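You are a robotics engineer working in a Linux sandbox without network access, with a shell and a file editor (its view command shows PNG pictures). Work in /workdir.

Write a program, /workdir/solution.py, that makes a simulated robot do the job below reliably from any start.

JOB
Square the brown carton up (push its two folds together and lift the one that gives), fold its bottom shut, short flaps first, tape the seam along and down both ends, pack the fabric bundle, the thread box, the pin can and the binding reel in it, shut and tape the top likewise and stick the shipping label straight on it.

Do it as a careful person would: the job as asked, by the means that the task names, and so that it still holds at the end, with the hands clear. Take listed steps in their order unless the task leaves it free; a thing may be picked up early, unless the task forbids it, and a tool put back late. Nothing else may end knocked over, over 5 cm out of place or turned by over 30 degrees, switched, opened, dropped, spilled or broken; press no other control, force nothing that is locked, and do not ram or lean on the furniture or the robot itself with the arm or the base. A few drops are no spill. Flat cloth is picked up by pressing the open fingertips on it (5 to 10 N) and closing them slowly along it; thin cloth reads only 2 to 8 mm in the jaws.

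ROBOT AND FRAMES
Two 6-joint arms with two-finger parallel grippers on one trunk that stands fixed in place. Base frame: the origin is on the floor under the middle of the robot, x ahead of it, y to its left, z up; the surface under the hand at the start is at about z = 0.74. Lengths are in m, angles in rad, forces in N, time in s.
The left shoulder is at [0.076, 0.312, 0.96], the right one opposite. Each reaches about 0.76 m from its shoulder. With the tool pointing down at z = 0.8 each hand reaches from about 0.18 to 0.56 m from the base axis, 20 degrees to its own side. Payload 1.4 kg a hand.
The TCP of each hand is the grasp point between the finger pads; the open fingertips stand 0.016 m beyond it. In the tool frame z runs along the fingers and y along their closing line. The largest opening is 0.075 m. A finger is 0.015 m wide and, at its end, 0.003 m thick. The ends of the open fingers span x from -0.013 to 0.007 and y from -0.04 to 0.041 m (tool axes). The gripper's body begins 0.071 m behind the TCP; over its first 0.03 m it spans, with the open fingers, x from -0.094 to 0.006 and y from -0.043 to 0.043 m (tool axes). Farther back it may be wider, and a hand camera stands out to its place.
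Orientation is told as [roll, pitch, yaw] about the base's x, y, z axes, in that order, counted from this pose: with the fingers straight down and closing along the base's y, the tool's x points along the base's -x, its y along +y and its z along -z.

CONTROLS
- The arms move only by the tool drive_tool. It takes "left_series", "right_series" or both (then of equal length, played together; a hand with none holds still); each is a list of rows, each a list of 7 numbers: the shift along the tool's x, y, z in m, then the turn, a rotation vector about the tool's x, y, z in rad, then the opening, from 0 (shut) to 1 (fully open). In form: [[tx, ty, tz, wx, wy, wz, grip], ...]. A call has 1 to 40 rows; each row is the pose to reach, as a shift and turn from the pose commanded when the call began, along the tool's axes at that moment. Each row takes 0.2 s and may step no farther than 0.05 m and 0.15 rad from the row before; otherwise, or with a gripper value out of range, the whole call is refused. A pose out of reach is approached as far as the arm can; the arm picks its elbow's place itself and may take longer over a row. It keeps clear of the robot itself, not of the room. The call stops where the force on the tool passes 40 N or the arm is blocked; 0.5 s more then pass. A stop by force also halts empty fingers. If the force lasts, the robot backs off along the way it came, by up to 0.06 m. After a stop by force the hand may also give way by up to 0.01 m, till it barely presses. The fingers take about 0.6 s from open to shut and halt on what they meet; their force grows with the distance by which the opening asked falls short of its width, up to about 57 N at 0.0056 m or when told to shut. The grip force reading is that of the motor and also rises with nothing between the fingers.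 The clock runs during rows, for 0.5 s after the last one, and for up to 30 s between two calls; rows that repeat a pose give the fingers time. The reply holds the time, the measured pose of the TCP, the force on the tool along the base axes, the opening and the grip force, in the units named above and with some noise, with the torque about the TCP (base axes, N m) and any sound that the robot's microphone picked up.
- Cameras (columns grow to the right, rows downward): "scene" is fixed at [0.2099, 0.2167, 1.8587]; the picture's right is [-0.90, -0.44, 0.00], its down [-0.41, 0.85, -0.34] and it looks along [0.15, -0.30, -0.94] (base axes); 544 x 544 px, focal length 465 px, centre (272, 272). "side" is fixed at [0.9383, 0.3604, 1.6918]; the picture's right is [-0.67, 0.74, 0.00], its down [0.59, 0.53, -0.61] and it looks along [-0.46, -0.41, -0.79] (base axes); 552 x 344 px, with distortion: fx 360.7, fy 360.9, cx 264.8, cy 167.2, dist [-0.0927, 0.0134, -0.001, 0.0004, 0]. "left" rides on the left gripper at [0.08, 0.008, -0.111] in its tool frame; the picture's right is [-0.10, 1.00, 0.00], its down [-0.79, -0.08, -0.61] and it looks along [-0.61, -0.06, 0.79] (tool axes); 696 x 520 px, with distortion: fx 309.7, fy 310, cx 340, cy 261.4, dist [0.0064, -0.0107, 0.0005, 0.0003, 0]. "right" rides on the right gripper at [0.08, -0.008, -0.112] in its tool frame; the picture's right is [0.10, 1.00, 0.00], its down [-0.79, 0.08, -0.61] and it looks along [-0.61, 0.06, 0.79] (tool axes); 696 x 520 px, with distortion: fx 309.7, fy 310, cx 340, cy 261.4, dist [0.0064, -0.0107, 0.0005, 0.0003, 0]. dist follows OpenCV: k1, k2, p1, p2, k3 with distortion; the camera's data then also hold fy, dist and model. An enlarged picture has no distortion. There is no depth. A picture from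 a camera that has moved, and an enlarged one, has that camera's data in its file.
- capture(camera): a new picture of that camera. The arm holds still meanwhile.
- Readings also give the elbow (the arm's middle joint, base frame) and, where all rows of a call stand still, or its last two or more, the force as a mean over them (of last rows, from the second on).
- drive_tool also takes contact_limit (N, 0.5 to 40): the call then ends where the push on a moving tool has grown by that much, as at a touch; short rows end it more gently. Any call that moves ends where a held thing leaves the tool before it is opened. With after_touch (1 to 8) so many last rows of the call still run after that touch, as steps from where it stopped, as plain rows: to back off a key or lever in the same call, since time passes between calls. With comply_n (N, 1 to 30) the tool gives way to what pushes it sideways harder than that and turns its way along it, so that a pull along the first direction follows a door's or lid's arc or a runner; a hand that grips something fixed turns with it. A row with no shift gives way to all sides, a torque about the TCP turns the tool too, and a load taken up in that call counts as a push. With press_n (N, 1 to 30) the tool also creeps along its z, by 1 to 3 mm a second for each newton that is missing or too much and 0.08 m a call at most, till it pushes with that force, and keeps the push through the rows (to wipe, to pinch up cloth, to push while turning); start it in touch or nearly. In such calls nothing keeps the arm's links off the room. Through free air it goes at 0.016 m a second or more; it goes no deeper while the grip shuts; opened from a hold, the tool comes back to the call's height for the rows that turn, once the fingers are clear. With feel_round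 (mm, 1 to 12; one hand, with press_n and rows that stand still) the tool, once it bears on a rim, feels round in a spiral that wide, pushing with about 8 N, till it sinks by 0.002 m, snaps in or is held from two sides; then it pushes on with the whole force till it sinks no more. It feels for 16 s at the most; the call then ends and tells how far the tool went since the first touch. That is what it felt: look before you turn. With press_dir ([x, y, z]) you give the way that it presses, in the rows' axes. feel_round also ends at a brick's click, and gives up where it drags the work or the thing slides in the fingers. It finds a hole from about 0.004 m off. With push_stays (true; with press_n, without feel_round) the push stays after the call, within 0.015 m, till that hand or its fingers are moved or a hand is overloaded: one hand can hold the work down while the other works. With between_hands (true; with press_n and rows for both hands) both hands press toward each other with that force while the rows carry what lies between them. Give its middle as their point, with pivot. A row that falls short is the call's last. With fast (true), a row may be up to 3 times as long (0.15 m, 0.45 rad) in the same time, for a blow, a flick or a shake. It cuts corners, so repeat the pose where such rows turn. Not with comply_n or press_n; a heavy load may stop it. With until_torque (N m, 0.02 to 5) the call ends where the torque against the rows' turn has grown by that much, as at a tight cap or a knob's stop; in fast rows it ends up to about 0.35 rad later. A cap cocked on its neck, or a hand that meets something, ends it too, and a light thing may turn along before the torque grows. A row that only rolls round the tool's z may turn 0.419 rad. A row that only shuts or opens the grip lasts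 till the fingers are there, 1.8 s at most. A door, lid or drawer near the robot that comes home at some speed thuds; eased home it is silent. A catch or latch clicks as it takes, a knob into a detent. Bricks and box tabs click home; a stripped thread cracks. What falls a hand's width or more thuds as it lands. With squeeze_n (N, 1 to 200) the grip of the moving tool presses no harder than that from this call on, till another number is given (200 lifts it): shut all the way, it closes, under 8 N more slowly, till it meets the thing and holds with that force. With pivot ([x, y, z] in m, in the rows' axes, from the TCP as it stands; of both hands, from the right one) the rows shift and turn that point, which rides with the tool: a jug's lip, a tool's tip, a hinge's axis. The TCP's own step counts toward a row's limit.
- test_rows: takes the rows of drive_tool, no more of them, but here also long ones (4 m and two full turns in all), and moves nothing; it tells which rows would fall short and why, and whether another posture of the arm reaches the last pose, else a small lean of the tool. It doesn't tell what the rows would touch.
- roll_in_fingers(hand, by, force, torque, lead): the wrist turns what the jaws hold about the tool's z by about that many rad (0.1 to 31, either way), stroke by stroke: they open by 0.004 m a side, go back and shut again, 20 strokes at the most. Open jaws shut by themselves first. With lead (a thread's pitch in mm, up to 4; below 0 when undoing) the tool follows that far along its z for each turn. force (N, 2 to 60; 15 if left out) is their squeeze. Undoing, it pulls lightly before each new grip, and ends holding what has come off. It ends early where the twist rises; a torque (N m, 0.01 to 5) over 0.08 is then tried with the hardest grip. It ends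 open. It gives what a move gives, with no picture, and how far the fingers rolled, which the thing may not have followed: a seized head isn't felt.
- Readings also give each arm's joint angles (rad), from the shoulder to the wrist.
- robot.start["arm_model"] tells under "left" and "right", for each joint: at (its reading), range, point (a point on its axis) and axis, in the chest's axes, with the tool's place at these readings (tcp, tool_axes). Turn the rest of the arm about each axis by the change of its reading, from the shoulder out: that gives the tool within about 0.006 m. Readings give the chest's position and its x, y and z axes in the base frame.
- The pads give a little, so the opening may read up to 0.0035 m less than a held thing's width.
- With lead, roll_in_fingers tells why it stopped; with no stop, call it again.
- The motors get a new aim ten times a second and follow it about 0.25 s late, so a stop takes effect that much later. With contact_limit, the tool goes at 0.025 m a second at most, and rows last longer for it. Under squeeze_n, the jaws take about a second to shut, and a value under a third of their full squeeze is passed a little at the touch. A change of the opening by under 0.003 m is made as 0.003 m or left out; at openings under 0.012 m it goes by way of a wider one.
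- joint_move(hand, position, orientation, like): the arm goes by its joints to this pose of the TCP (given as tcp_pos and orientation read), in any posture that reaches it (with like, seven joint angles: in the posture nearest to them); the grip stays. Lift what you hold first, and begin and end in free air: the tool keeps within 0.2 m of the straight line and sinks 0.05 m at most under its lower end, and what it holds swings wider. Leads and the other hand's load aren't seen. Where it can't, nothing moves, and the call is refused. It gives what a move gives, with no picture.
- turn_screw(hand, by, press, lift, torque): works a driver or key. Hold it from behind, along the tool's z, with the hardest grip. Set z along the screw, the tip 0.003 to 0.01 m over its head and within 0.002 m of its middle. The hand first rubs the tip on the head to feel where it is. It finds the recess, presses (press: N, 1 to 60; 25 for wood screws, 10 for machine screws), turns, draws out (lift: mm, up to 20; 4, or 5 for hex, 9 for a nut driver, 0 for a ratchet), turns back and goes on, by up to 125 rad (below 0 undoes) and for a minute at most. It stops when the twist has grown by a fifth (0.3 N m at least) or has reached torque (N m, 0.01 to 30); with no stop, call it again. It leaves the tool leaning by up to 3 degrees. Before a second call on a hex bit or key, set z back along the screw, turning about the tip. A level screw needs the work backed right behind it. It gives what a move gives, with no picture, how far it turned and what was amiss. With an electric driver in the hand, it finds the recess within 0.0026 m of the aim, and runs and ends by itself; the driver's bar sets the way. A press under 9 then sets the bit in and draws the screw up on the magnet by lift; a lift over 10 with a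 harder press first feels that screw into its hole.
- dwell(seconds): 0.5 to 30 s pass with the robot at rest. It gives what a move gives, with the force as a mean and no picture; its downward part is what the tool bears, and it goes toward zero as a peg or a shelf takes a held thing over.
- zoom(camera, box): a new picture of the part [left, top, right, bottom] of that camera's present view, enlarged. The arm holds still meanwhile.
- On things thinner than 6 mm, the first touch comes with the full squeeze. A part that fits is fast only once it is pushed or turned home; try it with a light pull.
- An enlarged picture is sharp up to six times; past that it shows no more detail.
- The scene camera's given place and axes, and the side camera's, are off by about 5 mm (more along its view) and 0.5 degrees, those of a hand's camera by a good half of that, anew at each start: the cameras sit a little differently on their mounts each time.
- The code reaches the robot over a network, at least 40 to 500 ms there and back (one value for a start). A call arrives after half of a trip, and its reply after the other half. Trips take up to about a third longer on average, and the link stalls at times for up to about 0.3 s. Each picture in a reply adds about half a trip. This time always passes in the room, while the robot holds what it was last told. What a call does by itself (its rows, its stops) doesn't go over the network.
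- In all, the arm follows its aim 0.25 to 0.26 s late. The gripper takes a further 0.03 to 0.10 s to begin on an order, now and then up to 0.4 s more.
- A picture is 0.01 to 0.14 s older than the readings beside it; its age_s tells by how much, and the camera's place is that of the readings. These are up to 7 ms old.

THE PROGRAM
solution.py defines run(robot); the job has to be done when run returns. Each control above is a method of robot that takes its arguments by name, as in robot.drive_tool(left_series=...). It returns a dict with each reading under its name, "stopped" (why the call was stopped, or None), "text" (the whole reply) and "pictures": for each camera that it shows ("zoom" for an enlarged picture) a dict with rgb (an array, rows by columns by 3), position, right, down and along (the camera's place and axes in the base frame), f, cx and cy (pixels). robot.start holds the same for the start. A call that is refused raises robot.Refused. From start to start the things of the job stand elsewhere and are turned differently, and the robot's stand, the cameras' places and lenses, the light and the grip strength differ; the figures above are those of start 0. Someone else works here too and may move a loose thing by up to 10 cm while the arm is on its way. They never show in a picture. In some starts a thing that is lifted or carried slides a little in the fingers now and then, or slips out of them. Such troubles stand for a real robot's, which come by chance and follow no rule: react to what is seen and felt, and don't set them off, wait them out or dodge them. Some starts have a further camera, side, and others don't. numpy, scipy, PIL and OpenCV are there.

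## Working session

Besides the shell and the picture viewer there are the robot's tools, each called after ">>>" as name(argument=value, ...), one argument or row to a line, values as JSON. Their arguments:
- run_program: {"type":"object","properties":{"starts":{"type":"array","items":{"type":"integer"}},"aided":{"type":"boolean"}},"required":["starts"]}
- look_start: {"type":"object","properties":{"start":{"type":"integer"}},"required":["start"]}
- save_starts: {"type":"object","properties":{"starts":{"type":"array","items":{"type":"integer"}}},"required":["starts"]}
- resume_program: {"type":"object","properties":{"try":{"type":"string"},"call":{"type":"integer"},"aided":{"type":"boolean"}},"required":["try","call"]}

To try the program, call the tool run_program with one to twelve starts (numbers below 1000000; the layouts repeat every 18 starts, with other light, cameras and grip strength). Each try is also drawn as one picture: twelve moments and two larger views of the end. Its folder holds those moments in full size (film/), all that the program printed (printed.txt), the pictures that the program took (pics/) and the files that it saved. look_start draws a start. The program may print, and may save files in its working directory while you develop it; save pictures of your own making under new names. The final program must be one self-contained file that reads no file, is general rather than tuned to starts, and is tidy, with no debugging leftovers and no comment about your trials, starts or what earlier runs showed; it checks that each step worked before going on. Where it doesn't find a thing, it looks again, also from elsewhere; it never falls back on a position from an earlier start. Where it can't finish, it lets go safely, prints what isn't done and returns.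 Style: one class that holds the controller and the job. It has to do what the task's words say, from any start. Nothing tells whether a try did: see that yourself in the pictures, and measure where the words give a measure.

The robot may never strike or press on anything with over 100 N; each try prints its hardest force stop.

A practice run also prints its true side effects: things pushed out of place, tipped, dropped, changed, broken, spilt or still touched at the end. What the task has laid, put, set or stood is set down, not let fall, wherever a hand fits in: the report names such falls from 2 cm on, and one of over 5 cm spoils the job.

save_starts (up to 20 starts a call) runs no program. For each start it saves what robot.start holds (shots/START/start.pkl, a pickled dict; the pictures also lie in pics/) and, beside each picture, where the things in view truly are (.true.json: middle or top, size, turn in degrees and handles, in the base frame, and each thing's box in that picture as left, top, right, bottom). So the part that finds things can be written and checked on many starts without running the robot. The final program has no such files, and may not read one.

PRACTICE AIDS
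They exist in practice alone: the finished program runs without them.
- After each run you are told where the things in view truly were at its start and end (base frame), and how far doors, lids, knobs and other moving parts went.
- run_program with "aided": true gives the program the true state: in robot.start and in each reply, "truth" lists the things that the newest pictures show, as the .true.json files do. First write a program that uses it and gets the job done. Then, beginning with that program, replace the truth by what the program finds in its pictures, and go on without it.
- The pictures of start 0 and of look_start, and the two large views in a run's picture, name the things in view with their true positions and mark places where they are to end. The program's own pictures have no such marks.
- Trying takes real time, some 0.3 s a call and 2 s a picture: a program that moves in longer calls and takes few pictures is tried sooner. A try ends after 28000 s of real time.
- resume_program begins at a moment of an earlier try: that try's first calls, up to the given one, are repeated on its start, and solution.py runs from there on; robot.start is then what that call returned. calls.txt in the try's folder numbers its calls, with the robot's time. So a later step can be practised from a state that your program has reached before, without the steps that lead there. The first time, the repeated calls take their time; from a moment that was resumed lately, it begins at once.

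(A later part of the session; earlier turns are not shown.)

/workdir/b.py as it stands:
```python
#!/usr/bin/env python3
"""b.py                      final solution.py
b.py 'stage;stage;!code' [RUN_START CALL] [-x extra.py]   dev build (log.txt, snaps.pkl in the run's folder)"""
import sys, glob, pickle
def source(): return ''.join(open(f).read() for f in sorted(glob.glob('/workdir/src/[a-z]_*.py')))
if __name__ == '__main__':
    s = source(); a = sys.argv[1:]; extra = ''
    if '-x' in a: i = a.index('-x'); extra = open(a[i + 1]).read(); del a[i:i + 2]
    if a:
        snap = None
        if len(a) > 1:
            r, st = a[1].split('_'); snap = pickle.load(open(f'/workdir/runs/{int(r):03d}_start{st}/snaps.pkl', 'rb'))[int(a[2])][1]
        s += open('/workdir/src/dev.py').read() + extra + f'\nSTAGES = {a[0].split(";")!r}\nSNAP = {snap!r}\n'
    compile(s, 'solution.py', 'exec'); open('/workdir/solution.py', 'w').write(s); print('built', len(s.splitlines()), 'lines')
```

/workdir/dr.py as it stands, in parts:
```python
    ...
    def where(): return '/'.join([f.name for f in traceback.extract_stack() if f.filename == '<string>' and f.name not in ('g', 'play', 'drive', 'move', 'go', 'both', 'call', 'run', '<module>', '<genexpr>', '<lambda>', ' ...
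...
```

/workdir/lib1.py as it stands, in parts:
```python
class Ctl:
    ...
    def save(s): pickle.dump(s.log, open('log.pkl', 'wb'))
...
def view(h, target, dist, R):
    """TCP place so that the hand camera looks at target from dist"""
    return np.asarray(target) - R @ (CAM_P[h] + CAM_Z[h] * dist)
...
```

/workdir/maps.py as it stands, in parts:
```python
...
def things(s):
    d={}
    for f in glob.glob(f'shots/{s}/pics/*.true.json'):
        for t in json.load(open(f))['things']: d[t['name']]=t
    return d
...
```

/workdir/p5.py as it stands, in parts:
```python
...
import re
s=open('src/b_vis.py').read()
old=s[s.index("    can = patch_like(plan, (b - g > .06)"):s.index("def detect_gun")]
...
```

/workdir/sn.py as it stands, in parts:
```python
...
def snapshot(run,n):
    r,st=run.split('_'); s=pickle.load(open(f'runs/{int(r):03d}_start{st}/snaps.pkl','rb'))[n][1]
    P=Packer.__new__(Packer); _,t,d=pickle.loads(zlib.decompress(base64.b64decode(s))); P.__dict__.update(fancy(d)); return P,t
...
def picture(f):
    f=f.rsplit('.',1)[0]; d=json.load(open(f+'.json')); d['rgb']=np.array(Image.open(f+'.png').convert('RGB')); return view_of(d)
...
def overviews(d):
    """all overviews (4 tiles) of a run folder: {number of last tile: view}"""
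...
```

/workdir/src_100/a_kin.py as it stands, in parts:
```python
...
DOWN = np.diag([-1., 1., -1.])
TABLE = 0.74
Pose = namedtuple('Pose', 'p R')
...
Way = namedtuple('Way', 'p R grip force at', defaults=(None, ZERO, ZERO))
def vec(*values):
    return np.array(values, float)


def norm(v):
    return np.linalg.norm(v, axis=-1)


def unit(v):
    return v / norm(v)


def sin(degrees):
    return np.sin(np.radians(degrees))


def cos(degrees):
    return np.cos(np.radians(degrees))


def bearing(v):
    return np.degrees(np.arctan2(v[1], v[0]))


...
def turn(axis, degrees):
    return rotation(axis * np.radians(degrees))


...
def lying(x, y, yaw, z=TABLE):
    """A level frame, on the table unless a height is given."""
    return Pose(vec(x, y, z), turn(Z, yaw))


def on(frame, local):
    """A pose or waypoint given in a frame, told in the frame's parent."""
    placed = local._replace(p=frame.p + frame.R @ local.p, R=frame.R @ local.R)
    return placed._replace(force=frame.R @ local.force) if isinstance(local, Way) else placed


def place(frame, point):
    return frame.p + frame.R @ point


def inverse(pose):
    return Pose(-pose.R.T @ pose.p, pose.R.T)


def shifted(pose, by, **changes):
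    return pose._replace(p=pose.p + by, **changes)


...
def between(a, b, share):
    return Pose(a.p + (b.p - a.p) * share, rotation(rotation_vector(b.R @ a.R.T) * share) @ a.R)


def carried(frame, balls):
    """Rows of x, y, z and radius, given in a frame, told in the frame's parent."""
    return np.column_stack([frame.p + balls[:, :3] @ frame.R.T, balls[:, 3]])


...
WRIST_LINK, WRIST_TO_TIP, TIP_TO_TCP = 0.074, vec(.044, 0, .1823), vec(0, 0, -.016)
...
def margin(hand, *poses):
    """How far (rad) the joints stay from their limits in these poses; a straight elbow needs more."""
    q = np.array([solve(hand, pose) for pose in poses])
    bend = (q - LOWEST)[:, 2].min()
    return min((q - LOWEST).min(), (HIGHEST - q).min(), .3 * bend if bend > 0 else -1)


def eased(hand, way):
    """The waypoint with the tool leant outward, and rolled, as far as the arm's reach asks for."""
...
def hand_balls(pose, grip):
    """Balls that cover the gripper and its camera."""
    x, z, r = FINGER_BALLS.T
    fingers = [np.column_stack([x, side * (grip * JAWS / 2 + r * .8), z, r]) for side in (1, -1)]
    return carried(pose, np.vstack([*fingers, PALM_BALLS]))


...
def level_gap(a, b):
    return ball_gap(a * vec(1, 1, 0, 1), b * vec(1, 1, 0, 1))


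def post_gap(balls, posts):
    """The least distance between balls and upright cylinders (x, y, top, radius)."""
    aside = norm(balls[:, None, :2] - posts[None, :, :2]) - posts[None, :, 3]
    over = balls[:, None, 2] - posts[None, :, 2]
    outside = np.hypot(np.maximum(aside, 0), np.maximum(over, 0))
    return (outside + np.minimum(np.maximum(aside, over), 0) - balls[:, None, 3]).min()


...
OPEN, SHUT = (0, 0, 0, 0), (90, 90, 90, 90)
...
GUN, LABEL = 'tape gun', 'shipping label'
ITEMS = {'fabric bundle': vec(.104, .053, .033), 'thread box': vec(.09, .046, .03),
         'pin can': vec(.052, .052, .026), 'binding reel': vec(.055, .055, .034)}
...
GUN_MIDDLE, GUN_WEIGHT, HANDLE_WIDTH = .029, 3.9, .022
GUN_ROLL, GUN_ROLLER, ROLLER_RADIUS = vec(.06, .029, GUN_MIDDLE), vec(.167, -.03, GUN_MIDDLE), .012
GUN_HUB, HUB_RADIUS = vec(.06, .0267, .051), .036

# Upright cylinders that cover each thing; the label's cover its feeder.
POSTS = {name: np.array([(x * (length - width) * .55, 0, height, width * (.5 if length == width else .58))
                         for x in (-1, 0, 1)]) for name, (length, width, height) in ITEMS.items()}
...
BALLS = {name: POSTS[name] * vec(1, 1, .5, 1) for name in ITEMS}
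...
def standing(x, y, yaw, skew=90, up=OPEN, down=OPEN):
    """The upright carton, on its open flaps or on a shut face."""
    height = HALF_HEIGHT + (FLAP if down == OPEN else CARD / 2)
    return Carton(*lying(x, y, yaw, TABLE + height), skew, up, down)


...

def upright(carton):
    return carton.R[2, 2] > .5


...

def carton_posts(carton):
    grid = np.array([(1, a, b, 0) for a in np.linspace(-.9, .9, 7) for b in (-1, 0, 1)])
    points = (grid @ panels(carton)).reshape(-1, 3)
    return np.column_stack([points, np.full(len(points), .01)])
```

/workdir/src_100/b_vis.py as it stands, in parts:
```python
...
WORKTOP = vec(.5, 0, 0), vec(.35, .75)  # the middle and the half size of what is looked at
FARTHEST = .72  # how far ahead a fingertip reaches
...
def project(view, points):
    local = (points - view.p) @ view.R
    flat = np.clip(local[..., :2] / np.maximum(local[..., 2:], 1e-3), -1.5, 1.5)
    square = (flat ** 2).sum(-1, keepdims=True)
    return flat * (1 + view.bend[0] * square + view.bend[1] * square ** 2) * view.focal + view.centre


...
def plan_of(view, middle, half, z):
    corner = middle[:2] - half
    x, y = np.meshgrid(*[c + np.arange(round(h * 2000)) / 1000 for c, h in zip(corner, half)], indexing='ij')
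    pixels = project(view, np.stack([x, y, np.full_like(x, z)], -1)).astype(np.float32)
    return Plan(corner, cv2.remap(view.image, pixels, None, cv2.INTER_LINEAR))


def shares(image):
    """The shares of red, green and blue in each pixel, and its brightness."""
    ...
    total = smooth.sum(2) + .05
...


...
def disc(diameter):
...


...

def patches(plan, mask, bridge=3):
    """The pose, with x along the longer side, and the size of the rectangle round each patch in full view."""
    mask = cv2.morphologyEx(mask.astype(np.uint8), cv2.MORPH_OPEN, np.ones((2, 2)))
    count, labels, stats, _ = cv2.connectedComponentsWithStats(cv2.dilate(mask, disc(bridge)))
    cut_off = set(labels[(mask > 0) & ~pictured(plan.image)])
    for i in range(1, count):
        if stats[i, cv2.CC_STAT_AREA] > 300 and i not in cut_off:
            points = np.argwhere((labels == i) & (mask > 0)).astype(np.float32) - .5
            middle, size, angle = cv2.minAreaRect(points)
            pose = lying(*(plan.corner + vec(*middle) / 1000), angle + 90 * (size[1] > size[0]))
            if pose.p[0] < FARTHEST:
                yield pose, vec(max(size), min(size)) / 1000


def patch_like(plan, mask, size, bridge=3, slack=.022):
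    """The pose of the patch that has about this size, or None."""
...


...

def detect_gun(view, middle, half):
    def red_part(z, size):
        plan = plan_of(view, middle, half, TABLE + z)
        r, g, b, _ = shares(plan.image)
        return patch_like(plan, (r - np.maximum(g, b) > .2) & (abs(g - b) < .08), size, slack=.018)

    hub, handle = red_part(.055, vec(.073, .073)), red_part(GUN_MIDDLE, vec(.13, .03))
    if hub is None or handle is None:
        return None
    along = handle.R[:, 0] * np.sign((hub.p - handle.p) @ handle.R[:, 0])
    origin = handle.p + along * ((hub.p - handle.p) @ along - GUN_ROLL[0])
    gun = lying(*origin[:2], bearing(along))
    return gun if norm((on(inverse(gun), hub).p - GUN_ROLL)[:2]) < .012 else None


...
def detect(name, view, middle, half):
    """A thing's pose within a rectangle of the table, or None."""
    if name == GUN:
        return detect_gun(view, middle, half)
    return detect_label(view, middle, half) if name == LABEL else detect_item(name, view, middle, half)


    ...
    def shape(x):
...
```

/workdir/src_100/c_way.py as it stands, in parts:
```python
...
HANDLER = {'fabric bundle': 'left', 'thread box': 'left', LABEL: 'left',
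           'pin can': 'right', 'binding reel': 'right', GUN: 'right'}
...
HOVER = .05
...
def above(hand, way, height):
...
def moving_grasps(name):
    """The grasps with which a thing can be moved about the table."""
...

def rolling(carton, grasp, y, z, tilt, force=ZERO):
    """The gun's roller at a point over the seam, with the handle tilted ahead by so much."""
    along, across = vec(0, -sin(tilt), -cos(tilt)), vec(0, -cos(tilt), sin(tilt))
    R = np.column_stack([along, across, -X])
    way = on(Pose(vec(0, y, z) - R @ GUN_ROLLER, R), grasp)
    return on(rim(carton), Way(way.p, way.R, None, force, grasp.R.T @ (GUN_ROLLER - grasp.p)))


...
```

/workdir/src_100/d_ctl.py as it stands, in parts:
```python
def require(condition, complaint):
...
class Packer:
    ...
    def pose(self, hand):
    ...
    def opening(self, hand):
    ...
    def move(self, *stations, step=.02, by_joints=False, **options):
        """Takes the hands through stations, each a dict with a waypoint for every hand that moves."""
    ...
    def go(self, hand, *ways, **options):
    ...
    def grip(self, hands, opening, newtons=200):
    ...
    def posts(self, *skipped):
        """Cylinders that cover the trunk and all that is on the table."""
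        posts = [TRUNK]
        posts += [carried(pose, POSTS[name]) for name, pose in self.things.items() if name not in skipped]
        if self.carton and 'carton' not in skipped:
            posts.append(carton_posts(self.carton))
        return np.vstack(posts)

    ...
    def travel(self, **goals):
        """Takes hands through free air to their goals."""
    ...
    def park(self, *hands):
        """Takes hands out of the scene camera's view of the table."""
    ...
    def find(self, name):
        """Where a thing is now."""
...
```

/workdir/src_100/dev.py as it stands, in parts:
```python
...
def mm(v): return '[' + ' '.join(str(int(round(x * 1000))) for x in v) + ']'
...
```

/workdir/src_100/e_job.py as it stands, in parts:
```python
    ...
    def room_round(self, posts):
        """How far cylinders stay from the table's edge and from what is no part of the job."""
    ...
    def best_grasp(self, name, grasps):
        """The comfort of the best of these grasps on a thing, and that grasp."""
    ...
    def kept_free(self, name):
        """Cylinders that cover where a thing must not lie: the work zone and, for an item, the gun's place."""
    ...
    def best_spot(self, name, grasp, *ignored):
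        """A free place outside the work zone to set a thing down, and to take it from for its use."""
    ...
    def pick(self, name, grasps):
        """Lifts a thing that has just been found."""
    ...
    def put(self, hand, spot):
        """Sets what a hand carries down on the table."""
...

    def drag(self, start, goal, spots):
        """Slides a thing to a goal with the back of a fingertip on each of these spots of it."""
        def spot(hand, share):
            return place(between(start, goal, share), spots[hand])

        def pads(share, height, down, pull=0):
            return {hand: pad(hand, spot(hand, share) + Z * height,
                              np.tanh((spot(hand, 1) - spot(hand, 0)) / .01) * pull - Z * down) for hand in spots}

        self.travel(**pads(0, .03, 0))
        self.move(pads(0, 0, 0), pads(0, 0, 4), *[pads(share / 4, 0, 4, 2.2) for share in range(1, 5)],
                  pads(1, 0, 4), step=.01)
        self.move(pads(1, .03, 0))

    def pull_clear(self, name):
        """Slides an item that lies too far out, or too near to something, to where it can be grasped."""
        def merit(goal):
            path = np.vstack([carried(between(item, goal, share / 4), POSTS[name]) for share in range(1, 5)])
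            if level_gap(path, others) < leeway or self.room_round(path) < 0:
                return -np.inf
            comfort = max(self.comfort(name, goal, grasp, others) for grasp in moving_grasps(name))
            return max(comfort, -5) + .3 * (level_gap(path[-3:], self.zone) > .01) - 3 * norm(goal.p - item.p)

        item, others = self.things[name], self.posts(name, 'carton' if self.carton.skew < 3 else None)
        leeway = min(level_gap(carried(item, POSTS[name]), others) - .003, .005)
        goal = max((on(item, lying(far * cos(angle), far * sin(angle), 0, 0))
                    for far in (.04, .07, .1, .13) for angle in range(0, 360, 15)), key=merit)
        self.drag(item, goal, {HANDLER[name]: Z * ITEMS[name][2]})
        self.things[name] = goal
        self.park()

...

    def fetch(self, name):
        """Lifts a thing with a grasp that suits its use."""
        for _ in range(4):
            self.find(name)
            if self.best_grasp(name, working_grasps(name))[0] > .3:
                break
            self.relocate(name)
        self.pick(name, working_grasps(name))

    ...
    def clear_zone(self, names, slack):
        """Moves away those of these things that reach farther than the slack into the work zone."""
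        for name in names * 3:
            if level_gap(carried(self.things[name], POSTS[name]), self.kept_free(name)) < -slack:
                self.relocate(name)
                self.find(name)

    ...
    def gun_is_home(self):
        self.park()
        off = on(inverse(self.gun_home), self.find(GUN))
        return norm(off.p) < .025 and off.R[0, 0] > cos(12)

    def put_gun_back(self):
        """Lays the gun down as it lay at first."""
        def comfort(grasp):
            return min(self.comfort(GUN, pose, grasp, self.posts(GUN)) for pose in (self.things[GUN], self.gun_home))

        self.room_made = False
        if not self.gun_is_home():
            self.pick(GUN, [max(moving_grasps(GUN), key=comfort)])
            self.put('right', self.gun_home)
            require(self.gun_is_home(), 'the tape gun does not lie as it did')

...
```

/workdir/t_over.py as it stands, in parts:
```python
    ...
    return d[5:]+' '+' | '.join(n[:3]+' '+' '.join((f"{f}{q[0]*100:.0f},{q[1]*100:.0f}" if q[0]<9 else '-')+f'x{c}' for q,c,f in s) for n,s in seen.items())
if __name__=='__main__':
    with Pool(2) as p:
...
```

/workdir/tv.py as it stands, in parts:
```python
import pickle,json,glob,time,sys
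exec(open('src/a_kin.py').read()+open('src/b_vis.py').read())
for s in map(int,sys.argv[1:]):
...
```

View /workdir/v/m.png

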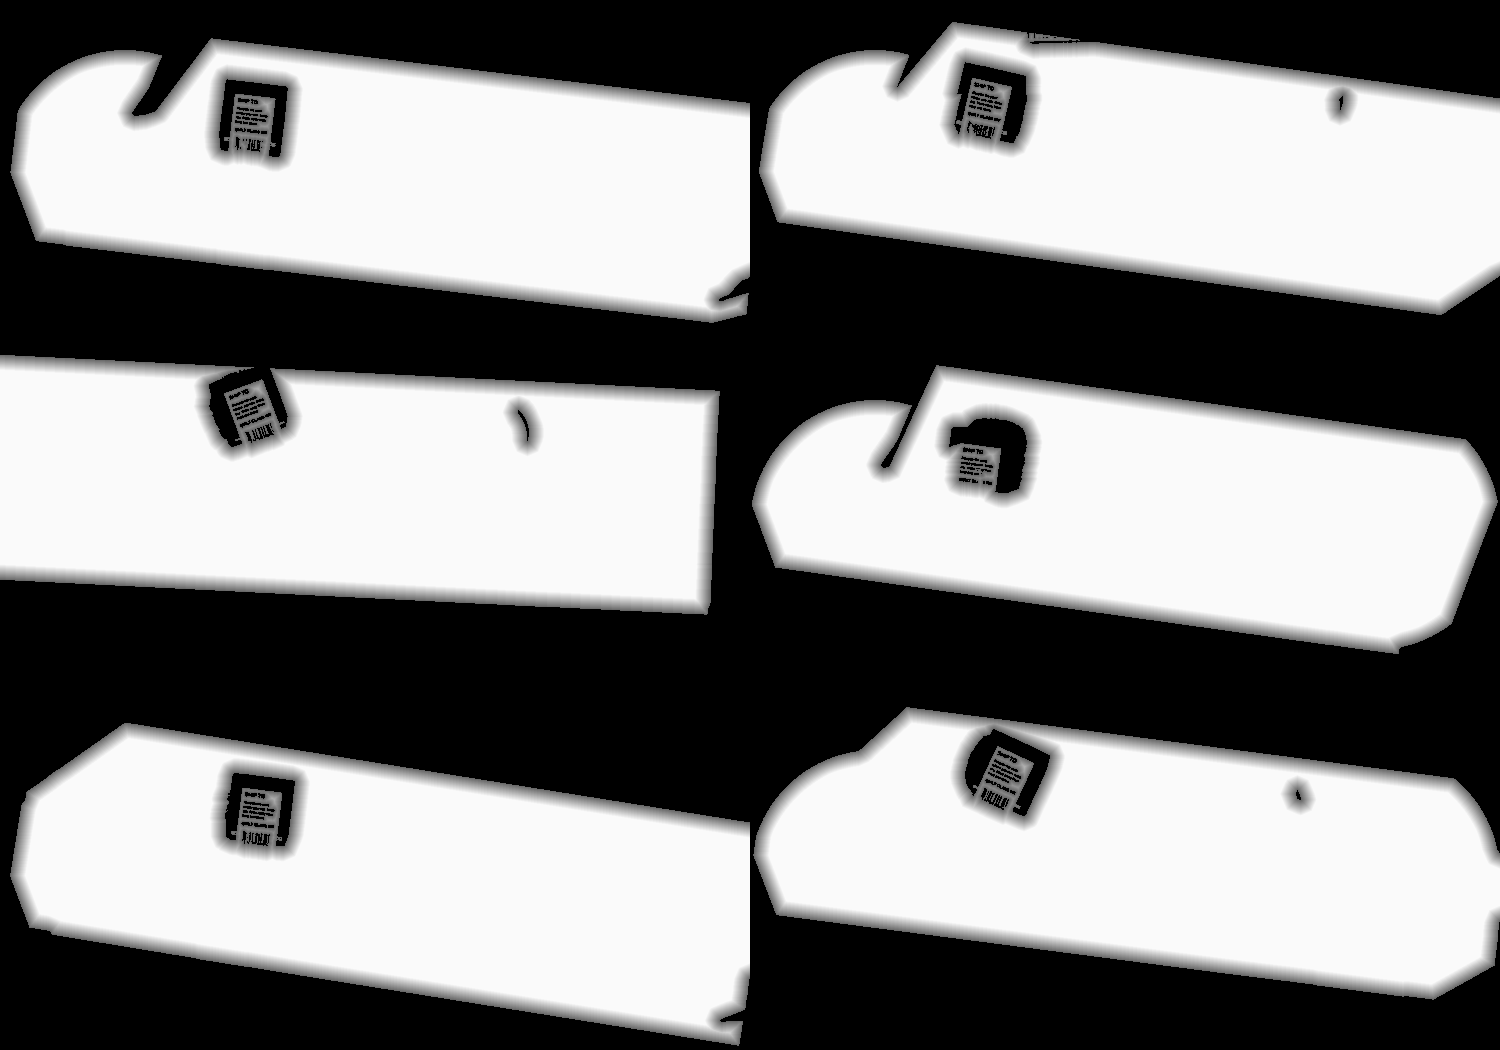

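```bash
cd /workdir && export OMP_NUM_THREADS=1 && cat > t_g2.py <<'E'
from sn import *
def grid(im,half,s):
    im=cv2.resize(np.clip(im*190,0,255).astype(np.uint8),None,fx=s,fy=s,interpolation=cv2.INTER_CUBIC); return im
def gunplan(v,G,z,s=3):
    x,y=np.meshgrid(np.arange(-.15,.2,.001/s),np.arange(.1,-.07,-.001/s))
    P=G.p+np.stack([x,y,np.full_like(x,z)],-1)@G.R.T
    im=np.clip(cv2.remap(v.image,project(v,P).astype(np.float32),None,cv2.INTER_CUBIC)*190,0,255).astype(np.uint8)
    for gx in range(-140,200,20):
        for gy in range(-60,100,20):
            cv2.circle(im,((gx+150)*s,(100-gy)*s),3 if gx%100==0 and gy==0 else 1,(0,0,255),-1)
    return im
o=overviews('runs/101_start270'); v=o[424](); G=detect(GUN,v,*WORKTOP); print(G.p,bearing(G.R[:,0]))
v2=o[502]()
U=on(lying(.705,-.315,171),Pose(Z*.058,turn(X,180)))
h=picture('runs/101_start270/pics/463_right.png')
Image.fromarray(np.vstack([np.hstack([gunplan(v,G,.002,2),gunplan(v,G,.053,2)]),np.hstack([gunplan(v,G,.044,2),gunplan(v2,U,0,2)]),np.hstack([gunplan(h,U,0,2),gunplan(picture('runs/101_start270/pics/469_right.png'),U,0,2)])])).save('v/m.png')
E
python3 t_g2.py; grep -h -A22 '"red tape gun"' shots/0/pics/000_scene.true.json | tr -d ' \n' | cut -c1-600
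```

```text
[ 0.413 -0.442  0.74 ] -79.74317932128908
{"time_s":0.0,"things":[{"name":"browncarton","centre":[0.461,0.054,0.742],"size":[0.203,0.087,0.004],"yaw":-98.0,"tilt":0,"foot_top_z":[0.74,0.743]},{"name":"fabricbundle","centre":[0.379,0.241,0.756],"size":[0.104,0.053,0.033],"yaw":-48.0,"tilt":0,"foot_top_z":[0.74,0.773],"box":[189,384,222,436]},{"name":"browncartoninside","top":[0.424,0.059,0.821],"size":[0.191,0.144],"yaw":-98.0},{"name":"threadbox","centre":[0.493,0.341,0.755],"size":[0.09,0.046,0.03],"yaw":-98.0,"tilt":0,"foot_top_z":[0.74,0.77],"box":[117,404,161,451]},{"name":"pincan","centre":[0.317,-0.277,0.753],"size":[0.052,0.052
```

View /workdir/v/m.png

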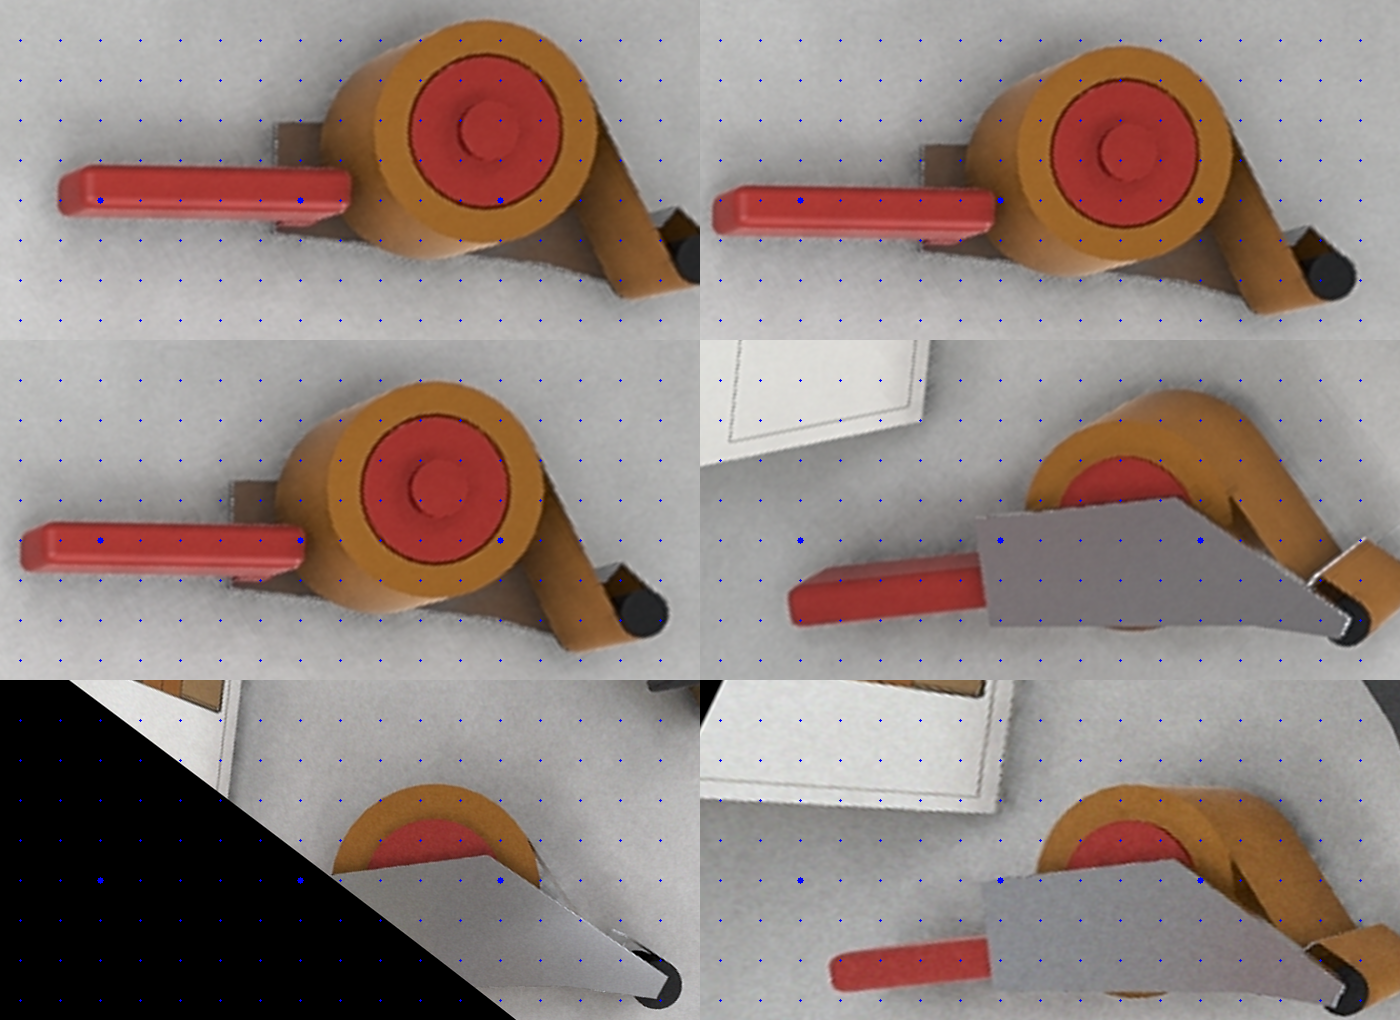

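```bash
cd /workdir && export OMP_NUM_THREADS=1 && cat > ed1.py <<'E'
def sub(f,a,b):
    s=open('src/'+f).read(); assert s.count(a)==1,(f,a,s.count(a)); open('src/'+f,'w').write(s.replace(a,b))
if __name__=='__main__':
    sub('a_kin.py','''GUN_HUB, HUB_RADIUS = vec(.06, .0267, .051), .036
''','''GUN_HUB, HUB_RADIUS, ROLL_RADIUS = vec(.06, .0267, .051), .036, .054
GUN_NOSE, HANDLE_END = vec(.177, 0, 0), vec(-.1, 0, GUN_MIDDLE)
# How the gun can come to rest: on its plate, on its hub, or on either edge.
GUN_RESTS = [Pose(Z * height, turn(Y, -slope) @ turn(X, roll))
             for roll, slope, height in ((0, 0, 0), (180, 0, .058), (90, 6, .024), (-90, 22, .057))]
''')
    sub('a_kin.py','''def upright(carton):
    return carton.R[2, 2] > .5
''','''def upright(pose):
    return pose.R[2, 2] > .5
''')
    sub('a_kin.py','''def carton_posts(carton):''','''def posts_of(name, pose):
    """Cylinders that cover a thing, even if it has tumbled."""
    if upright(pose):
        return carried(pose, POSTS[name])
    balls = carried(pose, BALLS[name])
    return balls + np.outer(balls[:, 3], (0, 0, 1, 0))


def on_edge(gun):
    return abs(gun.R[2, 2]) < .5


def top_of(name, pose):
    """The spot of a thing, in its own frame, on which a fingertip presses to move it."""
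    if name == GUN:
        return GUN_ROLL + pose.R[2] * (ROLL_RADIUS if on_edge(pose) else GUN_MIDDLE)
    return Z * ITEMS[name][2]


def carton_posts(carton):''')
    sub('b_vis.py','''def detect_gun(view, middle, half):
    def red_part(z, size):
        plan = plan_of(view, middle, half, TABLE + z)
        r, g, b, _ = shares(plan.image)
        return patch_like(plan, (r - np.maximum(g, b) > .2) & (abs(g - b) < .08), size, slack=.018)
''','''def gun_colours(image):
    """Two masks: of the gun's red, and of its tape's orange."""
    r, g, b, _ = shares(image)
    return np.dstack([(r - np.maximum(g, b) > .2) & (abs(g - b) < .08), (r - g > .14) & (g - b > .1)])


def gun_pattern(plan, view, gun):
    """For both of the gun's colours: 1 where it would show in a plan, and -1 elsewhere on and round the gun."""
    def ring(radius):
        return [GUN_HUB[:2] + vec(cos(angle), sin(angle)) * radius for angle in range(0, 360, 20)]

    red, orange, grey = (1, -1), (-1, 1), (-1, -1)
    parts = [([(-.012, -.017), (-.012, .038), (.088, .038), (.171, -.035)], [0], grey),
             (ring(HUB_RADIUS), [.003], red), (itertools.product((-.125, 0), (-.011, .011)), [.015, .043], red),
             (ring(ROLL_RADIUS), [.003, .051], orange), ([(.107, .053), (.156, -.036)], [.003, .051], orange),
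             (ring(HUB_RADIUS), [.051], red)]
    pattern = np.zeros((*plan.image.shape[:2], 2), np.float32)
    for outline, levels, colour in parts if place(inverse(gun), view.p)[2] > GUN_MIDDLE else parts[::-1]:
        rays = np.array([place(gun, vec(x, y, z)) for x, y in outline for z in levels]) - view.p
        cells = (view.p + rays * (TABLE + GUN_MIDDLE - view.p[2]) / rays[:, 2:])[:, :2] - plan.corner
        cv2.fillConvexPoly(pattern, cv2.convexHull(np.int32(cells[:, ::-1] * 1000 + .5)), colour)
    return np.where(pattern > 0, pattern, -cv2.dilate(abs(pattern), disc(21)))


def detect_tumbled_gun(view, middle, half):
    """The gun in whichever way it rests, tried along each red patch that may be its handle, or None."""
    whole, found = plan_of(view, middle, half, TABLE + GUN_MIDDLE), [(.5, None)]
    for handle, (length, _) in patches(whole, gun_colours(whole.image)[..., 0], farthest=FARTHEST + .13):
        if not .06 < length < .24:
            continue
        plan = plan_of(view, handle.p, vec(.32, .32), TABLE + GUN_MIDDLE)
        colours = np.float32(gun_colours(plan.image))[::2, ::2]
        for rest, end, yaw in itertools.product(GUN_RESTS, (0, 180), range(-24, 25, 3)):
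            gun = on(on(handle, lying(0, 0, end + yaw, 0)), shifted(rest, X * .06))
            pattern = gun_pattern(plan, view, gun)[60:-60:2, 60:-60:2]
            _, score, _, cell = cv2.minMaxLoc(cv2.matchTemplate(colours, pattern, cv2.TM_CCORR))
            found.append((score / (pattern > 0).sum(), shifted(gun, vec(cell[1] - 30, cell[0] - 30, 0) / 500)))
    return max(found, key=lambda pair: pair[0])[1]


def detect_gun(view, middle, half):
    """The gun where it lies on its plate, or None."""
    def red_part(z, size):
        plan = plan_of(view, middle, half, TABLE + z)
        return patch_like(plan, gun_colours(plan.image)[..., 0], size, slack=.018)
''')
    sub('b_vis.py','def patches(plan, mask, bridge=3):','def patches(plan, mask, bridge=3, farthest=FARTHEST):')
    sub('b_vis.py','if pose.p[0] < FARTHEST:','if pose.p[0] < farthest:')
    sub('b_vis.py','''        return detect_gun(view, middle, half)
''','''        return detect_gun(view, middle, half) or detect_tumbled_gun(view, middle, half + .1)
''')
E
python3 ed1.py && cat > t_g3.py <<'E'
from sn import *
import builtins
_max=builtins.max; SC=[]
def max(*a,**k):
    if len(a)==1 and isinstance(a[0],list) and a[0] and isinstance(a[0][0],tuple) and a[0][0][1] is None and a[0][0][0]==.5:
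        best={}
        for s,g in a[0][1:]:
            key=(round(g.R[2,2]),round(g.R[2,1])); best[key]=_max(best.get(key,-9),s)
        SC[:]=[' '.join(f'{k}:{v:.2f}' for k,v in best.items())]
    return _max(*a,**k)
def show(v,t):
    t0=time.process_time(); g=detect_tumbled_gun(v,WORKTOP[0],WORKTOP[1]+.1); old=detect_gun(v,*WORKTOP)
    print(t,g and (mm(g.p),round(bearing(g.R[:,0])),g.R[2].round(1)),SC,'old',old and (mm(old.p),round(bearing(old.R[:,0]))),f'{time.process_time()-t0:.1f}s')
    pl=plan_of(v,g.p if g else vec(.6,-.3,0),vec(.22,.22),TABLE+GUN_MIDDLE); im=np.clip(pl.image*190,0,255).astype(np.uint8)
    c=gun_colours(pl.image); im2=im//2; im2[c[...,0]]=(255,0,0); im2[c[...,1]]=(255,200,0)
    if g:
        p=gun_pattern(pl,v,g)>0
        for i,col in ((0,(0,255,255)),(1,(0,0,255))):
            for I in (im,im2): I[cv2.morphologyEx(np.uint8(p[...,i]),cv2.MORPH_GRADIENT,np.ones((2,2)))>0]=col
    return cv2.resize(np.vstack([im[::-1,::-1],im2[::-1,::-1]]),None,fx=.7,fy=.7,interpolation=cv2.INTER_AREA)
if __name__=='__main__':
    o=overviews('runs/101_start270'); o2=overviews('runs/094_start216')
    T=[show(o[424](),'normal'),show(o[502](),'plate up'),show(o2[358](),'edge'),show(picture('runs/101_start270/pics/469_right.png'),'hand')]
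    Image.fromarray(np.hstack(T)).save('v/m.png')
E
python3 t_g3.py
```

```text
normal ('[411 -445 740]', -80, array([0., 0., 1.])) [] old ('[413 -442 740]', -80) 6.1s
plate up ('[696 -342 798]', 165, array([ 0.,  0., -1.])) [] old None 6.1s
edge ('[667 -186 797]', -105, array([ 0.4, -0.9,  0. ])) [] old None 3.3s
hand ('[691 -352 798]', 166, array([ 0.,  0., -1.])) [] old None 6.1s
```

View /workdir/v/m.png

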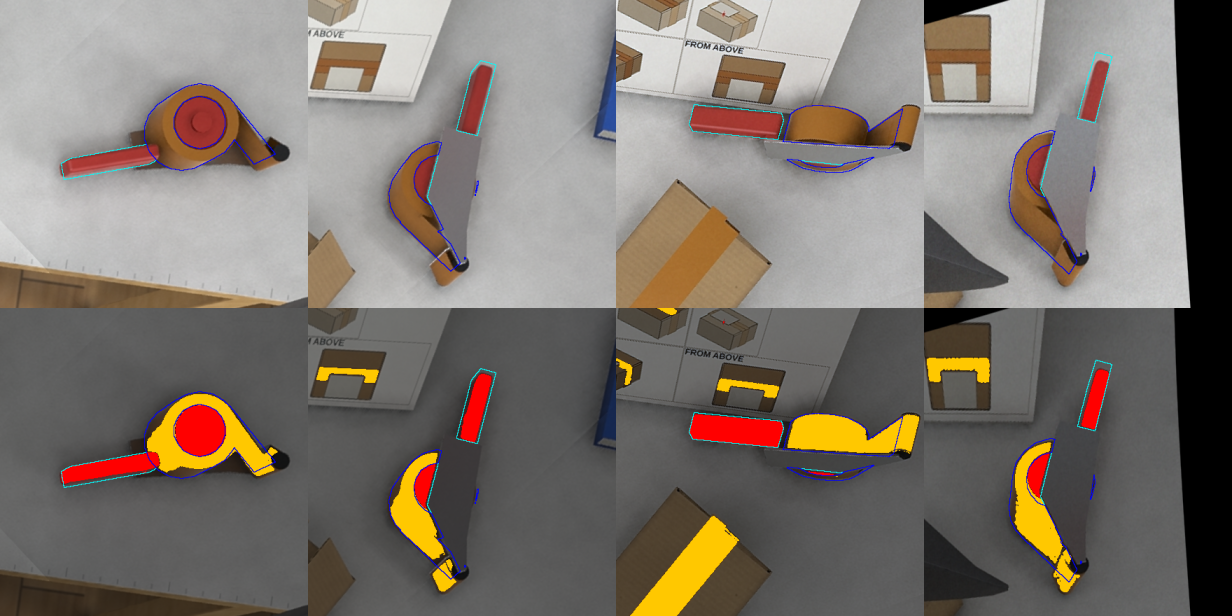

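```bash
cd /workdir && export OMP_NUM_THREADS=1 && cat > ed2.py <<'E'
from ed1 import sub
sub('b_vis.py','''def gun_pattern(plan, view, gun):
    """For both of the gun's colours: 1 where it would show in a plan, and -1 elsewhere on and round the gun."""''','''def gun_pattern(view, gun):
    """A plan round the gun in 2 mm cells: for each colour, 1 where it shows and -1 elsewhere on or by the gun."""''')
sub('b_vis.py','np.zeros((*plan.image.shape[:2], 2), np.float32)','np.zeros((241, 241, 2), np.float32)')
sub('b_vis.py','''        cells = (view.p + rays * (TABLE + GUN_MIDDLE - view.p[2]) / rays[:, 2:])[:, :2] - plan.corner
        cv2.fillConvexPoly(pattern, cv2.convexHull(np.int32(cells[:, ::-1] * 1000 + .5)), colour)
    return np.where(pattern > 0, pattern, -cv2.dilate(abs(pattern), disc(21)))''','''        points = view.p + rays * (TABLE + GUN_MIDDLE - view.p[2]) / rays[:, 2:] - gun.p
        cv2.fillConvexPoly(pattern, cv2.convexHull(np.int32(points[:, 1::-1] * 500 + 120.5)), colour)
    return np.where(pattern > 0, pattern, -cv2.dilate(abs(pattern), disc(11)))''')
sub('b_vis.py','vec(.32, .32), TABLE + GUN_MIDDLE)','vec(.36, .36), TABLE + GUN_MIDDLE)')
sub('b_vis.py','gun_pattern(plan, view, gun)[60:-60:2, 60:-60:2]','gun_pattern(view, gun)')
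sub('b_vis.py','''            found.append((score / (pattern > 0).sum(), shifted(gun, vec(cell[1] - 30, cell[0] - 30, 0) / 500)))''','''            origin = vec(*(plan.corner + (vec(*cell[::-1]) + 120) / 500), gun.p[2])
            found.append((score / (pattern > 0).sum(), Pose(origin, gun.R)))''')
sub('c_way.py','''def rolling(carton''','''def end_grasps():
    """The jaws round the end of the gun's handle, from the side of its hub or of its plate."""
    tools = [turn(Y, side + lean) @ turn(Z, yaw) @ DOWN
             for lean in (0, -15, 15, -30, 30) for side in (0, 180) for yaw in (0, 180)]
    return [Way(HANDLE_END - R @ TIP_TO_TCP, R, 1) for R in tools]


def reclining(spot, grasp):
    """Waypoints that stand the hanging gun on its nose and lower its handle, which pivots in the jaws."""
    R = np.column_stack([np.cross(Z, grasp.R[:, 1]), grasp.R[:, 1], -Z])
    points = [GUN_NOSE + turn(Y, angle) @ (HANDLE_END - GUN_NOSE) for angle in range(90, -1, -15)]
    ways = [eased('right', on(spot, Way(point, R, 0))) for point in (points[0] + Z * .035, *points)]
    return [shifted(way, -way.R @ TIP_TO_TCP) for way in ways]


def rolling(carton''')
sub('d_ctl.py','[carried(pose, POSTS[name]) for name, pose in self.things.items()','[posts_of(name, pose) for name, pose in self.things.items()')
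sub('e_job.py','''    def drag(self, start, goal, spots):''','''    def drag(self, start, goal, spots, press=4):''')
sub('e_job.py','''        self.move(pads(0, 0, 0), pads(0, 0, 4), *[pads(share / 4, 0, 4, 2.2) for share in range(1, 5)],
                  pads(1, 0, 4), step=.01)''','''        self.move(pads(0, 0, 0), pads(0, 0, press), *[pads(share / 4, 0, press, .55 * press) for share in range(1, 5)],
                  pads(1, 0, press), step=.01)''')
s=open('src/e_job.py').read()
a=s.index('    def pull_clear'); b=s.index('    def fetch')
open('src/e_job.py','w').write(s[:a]+'''    def pull_clear(self, name, grasps):
        """Slides a thing that lies too far out, or too near to something, to where it can be grasped."""
        def merit(goal):
            path = [posts_of(name, between(thing, goal, share / 4)) for share in range(1, 5)]
            if level_gap(np.vstack(path), others) < leeway or self.room_round(path[-1]) < 0:
                return -np.inf
            comfort = max(self.comfort(name, goal, grasp, others) for grasp in grasps)
            return max(comfort, -5) + .3 * (level_gap(path[-1], self.zone) > .01) - 3 * norm(goal.p - thing.p)

        thing, others = self.things[name], self.posts(name, 'carton' if self.carton.skew < 3 else None)
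        leeway = min(level_gap(posts_of(name, thing), others) - .003, .005)
        goal = max((shifted(thing, turn(Z, angle) @ X * far) for angle in range(0, 360, 15)
                    for far in np.arange(.04, .3 if name == GUN else .14, .03)), key=merit)
        require(merit(goal) > -np.inf, f'the {name} is hemmed in')
        self.drag(thing, goal, {HANDLER[name]: top_of(name, thing)}, 10 if name == GUN else 4)
        self.things[name] = goal
        self.park()

    def tip_gun(self):
        """Pulls the gun off its edge by the top of its roll, on to its plate if there is room on that side."""
        def merit(side):
            roll = vec(*(top + side * .08), ROLL_RADIUS)[None]
            return min(self.room_round(roll), level_gap(roll, self.posts(GUN)), 0)

        gun = self.things[GUN]
        top = place(gun, top_of(GUN, gun))
        side = max((-gun.R[:, 2], gun.R[:, 2]), key=merit)
        self.drag(gun, shifted(gun, side * .1), {'right': top_of(GUN, gun)})

    def swing_gun(self, grasp):
        """Lifts the gun by the end of its handle, so loosely that it hangs down, and lays it on its plate."""
        def merit(spot):
            passed = np.linspace(vec(*way.p, .06), vec(*place(spot, GUN_NOSE), .08), 5)
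            lies = carried(spot, POSTS[GUN])
            if (free := min(self.room_round(lies), level_gap(np.vstack([lies, passed[1:]]), posts))) < 0:
                return free - 100
            ways = reclining(spot, grasp)
            free = min(free, *[post_gap(hand_balls(step, 1), posts) for step in ways], .03)
            slant = max(abs(step.R[2, 1]) for step in ways)
            return 20 * (free + min(margin('right', *ways), 0)) - 2 * slant - norm(ways[0].p - way.p)

        way, posts = on(self.things[GUN], grasp), self.posts(GUN)
        spot = max((lying(x, y, yaw) for x in np.arange(.34, .6, .03) for y in np.arange(-.56, -.1, .03)
                    for yaw in range(0, 360, 20)), key=merit)
        require(merit(spot) > -1.5, 'there is no room to turn the tape gun over')
        self.travel(right=shifted(way, Z * HOVER))
        self.go('right', way, step=.012)
        self.grip(['right'], 0, 10)
        require(abs(self.opening('right') - HANDLE_WIDTH) < .006, 'the jaws have missed the tape gun')
        self.things[GUN] = spot
        self.go('right', *[above('right', self.way['right'], height) for height in (.1, .2, .28)],
                *reclining(spot, grasp), step=.008)
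        self.grip(['right'], .8)
        self.go('right', above('right', self.way['right'], HOVER))

    def right_gun(self):
        """Sees to it that the gun lies on its plate and within reach, wherever it may have tumbled."""
        for _ in range(6):
            gun = self.find(GUN)
            if upright(gun) and self.best_grasp(GUN, moving_grasps(GUN))[0] > -.5:
                return
            comfort, grasp = self.best_grasp(GUN, end_grasps())
            if on_edge(gun):
                self.tip_gun()
            elif comfort < .3:
                self.pull_clear(GUN, end_grasps())
            else:
                self.swing_gun(grasp)
            self.park()
        raise RuntimeError('the tape gun does not come to lie on its plate')

    def relocate(self, name):
        """Moves a thing out of the work zone, to where it lies well for its use."""
        if name == GUN:
            self.right_gun()
        else:
            self.find(name)
        comfort, grasp = self.best_grasp(name, moving_grasps(name))
        if comfort < .3 and name in ITEMS:
            return self.pull_clear(name, moving_grasps(name))
        spot = self.best_spot(name, grasp)
        self.pick(name, [grasp])
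        self.put(HANDLER[name], spot)
        self.park()

'''+s[b:])
sub('e_job.py','level_gap(carried(self.things[name], POSTS[name]), self.kept_free(name))','level_gap(posts_of(name, self.things[name]), self.kept_free(name))')
sub('e_job.py','return norm(off.p) < .025 and off.R[0, 0] > cos(12)','return upright(off) and norm(off.p) < .025 and off.R[0, 0] > cos(12)')
sub('e_job.py','''        if not self.gun_is_home():
''','''        if not self.gun_is_home():
            if max(map(comfort, moving_grasps(GUN))) < -.5:
                self.relocate(GUN)
''')
E
python3 ed2.py && sed -i 's/^def show/import sn; sn.max=max\ndef show/; s/p=gun_pattern(pl,v,g)>0/p=cv2.resize(gun_pattern(v,g)[10:230,10:230],None,fx=2,fy=2,interpolation=0)>0/' t_g3.py && python3 t_g3.py; ls *.py | tr '\n' ' '
```

```text
normal ('[412 -443 740]', -83, array([0., 0., 1.])) ['(1, 0):0.77 (-1, 0):0.25 (0, 1):0.24 (0, -1):0.29'] old ('[413 -442 740]', -80) 2.6s
plate up ('[696 -343 798]', 164, array([ 0.,  0., -1.])) ['(1, 0):0.34 (-1, 0):0.72 (0, 1):0.21 (0, -1):0.24'] old None 2.6s
edge ('[666 -186 797]', -105, array([ 0.4, -0.9,  0. ])) ['(1, 0):0.26 (-1, 0):0.36 (0, 1):0.53 (0, -1):0.81'] old None 1.5s
hand ('[691 -353 798]', 166, array([ 0.,  0., -1.])) ['(1, 0):0.31 (-1, 0):0.68 (0, 1):0.27 (0, -1):0.30'] old None 2.5s
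b.py cal.py cal2.py cal3.py cam.py dr.py dry.py e1.py e10.py e11.py e12.py e13.py e14.py e15.py e16.py e17.py e18.py e19.py e2.py e20.py e21.py e22.py e23.py e24.py e25.py e26.py e27.py e28.py e29.py e3.py e30.py e31.py e4.py e5.py e6.py e7.py e8.py e9.py ed.py ed1.py ed2.py final_087.py final_088.py final_093.py final_094.py final_096.py final_098.py final_100.py fz.py g1.py g2.py geo.py kin.py l.py lg.py lib0.py lib1.py lint.py maps.py mk.py mont.py p1.py p2.py p3.py p4.py p5.py p6.py p7.py pic.py pl.py sn.py solution.py t.py t2.py t_cal.py t_cal2.py t_done.py t_f1.py t_fit.py t_g1.py t_g2.py t_g3.py t_gap.py t_hand.py t_lab.py t_like.py t_open.py t_over.py t_packed.py t_r.py t_r2.py t_reel.py t_round.py t_round2.py t_round3.py t_slip.py t_su.py t_su2.py t_tape.py t_ver.py t_zone.py tc.py tc2.py tc3.py tc4.py tg.py tv.py x.py x1.py x2.py x3.py x4.py x5.py x6.py x7.py 
```

```bash
cd /workdir && export OMP_NUM_THREADS=1 && python3 - <<'E'
from ed1 import sub
sub('b_vis.py','pattern = gun_pattern(view, gun)','pattern = gun_pattern(view, gun) * np.float32([3, 1])  # the red handle tells the turn best')
sub('b_vis.py','score / (pattern > 0).sum()','score / pattern[pattern > 0].sum()')
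E
python3 t_g3.py; nproc; cat > t_g4.py <<'E'
from sn import *
import sn, multiprocessing as mp, collections
SN=dict(zip((216,265,266,268,269,270,274),(193,222,198,212,200,204,179)))
def one(seed):
    r=np.random.default_rng(seed); st=list(SN)[seed%7]; P,_=snapshot(f'102_{st}',SN[st]); acts=[]
    if seed%2:
        for n in ITEMS: P.things.pop(n)
        P.carton=standing(*P.carton.p[:2],51,90,P.carton.up,SHUT)
    while True:
        k=r.integers(4); x,y,yaw=r.uniform(.48,.73),r.uniform(-.45,-.1),r.uniform(0,360)
        g=on(lying(x,y,yaw),shifted(GUN_RESTS[k],-X*.06))
        if level_gap(posts_of(GUN,g),P.posts(GUN))>-.005: break
    P.things[GUN]=g
    P.play=lambda *a:None; P.arrived=lambda *a:True; P.adrift=set(); P.opening=lambda h:.022; P.find=lambda n:P.things[n]; P.look_closely=lambda *a:0; P.pose=lambda h:Pose(*P.way[h][:2])
    drag=P.drag; worst=[1]
    def d(a,b,*c):
        acts.append('tip' if on_edge(a) else f'drag{norm(a.p-b.p):.2f}'); drag(a,b,*c)
        if on_edge(a):
            s=unit(b.p-a.p); P.things[GUN]=on(lying(*(a.p+s*(.025 if a.R[2,1]>0 else .08)+s*.058*(s@a.R[:,2]>0))[:2],bearing(a.R[:,0])),GUN_RESTS[int(s@a.R[:,2]>0)])
    P.drag=d; sw=P.swing_gun
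    def s(g):
        acts.append('swing'); t=time.process_time(); sw(g); acts[-1]+=f'[{max(abs(w.R[2,1]) for w in reclining(P.things[GUN],g)):.2f} {mm(P.things[GUN].p[:2])} {bearing(P.things[GUN].R[:,0]):.0f} {time.process_time()-t:.0f}s]'
    P.swing_gun=s
    try: P.fetch(GUN); e='ok'
    except RuntimeError as x_: e=str(x_)
    return e,f'{seed} {st} rest{k} {x:.2f} {y:.2f} {yaw:.0f} {acts}'
if __name__=='__main__':
    R=mp.Pool(4).map(one,range(int(sys.argv[1])))
    print(collections.Counter(e for e,_ in R))
    for e,t in [r for r in R if r[0]!='ok'][:25]+[r for r in R if r[0]=='ok' and 'swing' in r[1]][:int(sys.argv[2])]: print(e[:40],t)
E
time python3 t_g4.py 80 12
```

```text
normal ('[412 -445 740]', -80, array([0., 0., 1.])) ['(1, 0):0.80 (-1, 0):0.37 (0, 1):0.34 (0, -1):0.33'] old ('[413 -442 740]', -80) 2.7s
plate up ('[696 -343 798]', 164, array([ 0.,  0., -1.])) ['(1, 0):0.29 (-1, 0):0.71 (0, 1):0.31 (0, -1):0.30'] old None 2.7s
edge ('[666 -186 797]', -105, array([ 0.4, -0.9,  0. ])) ['(1, 0):0.36 (-1, 0):0.50 (0, 1):0.58 (0, -1):0.85'] old None 1.6s
hand ('[691 -353 798]', 166, array([ 0.,  0., -1.])) ['(1, 0):0.29 (-1, 0):0.67 (0, 1):0.25 (0, -1):0.29'] old None 2.7s
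1
Still running in the background as job /tmp/bash_jobs.1000/f69d20de25e8 (pid 16801).
```

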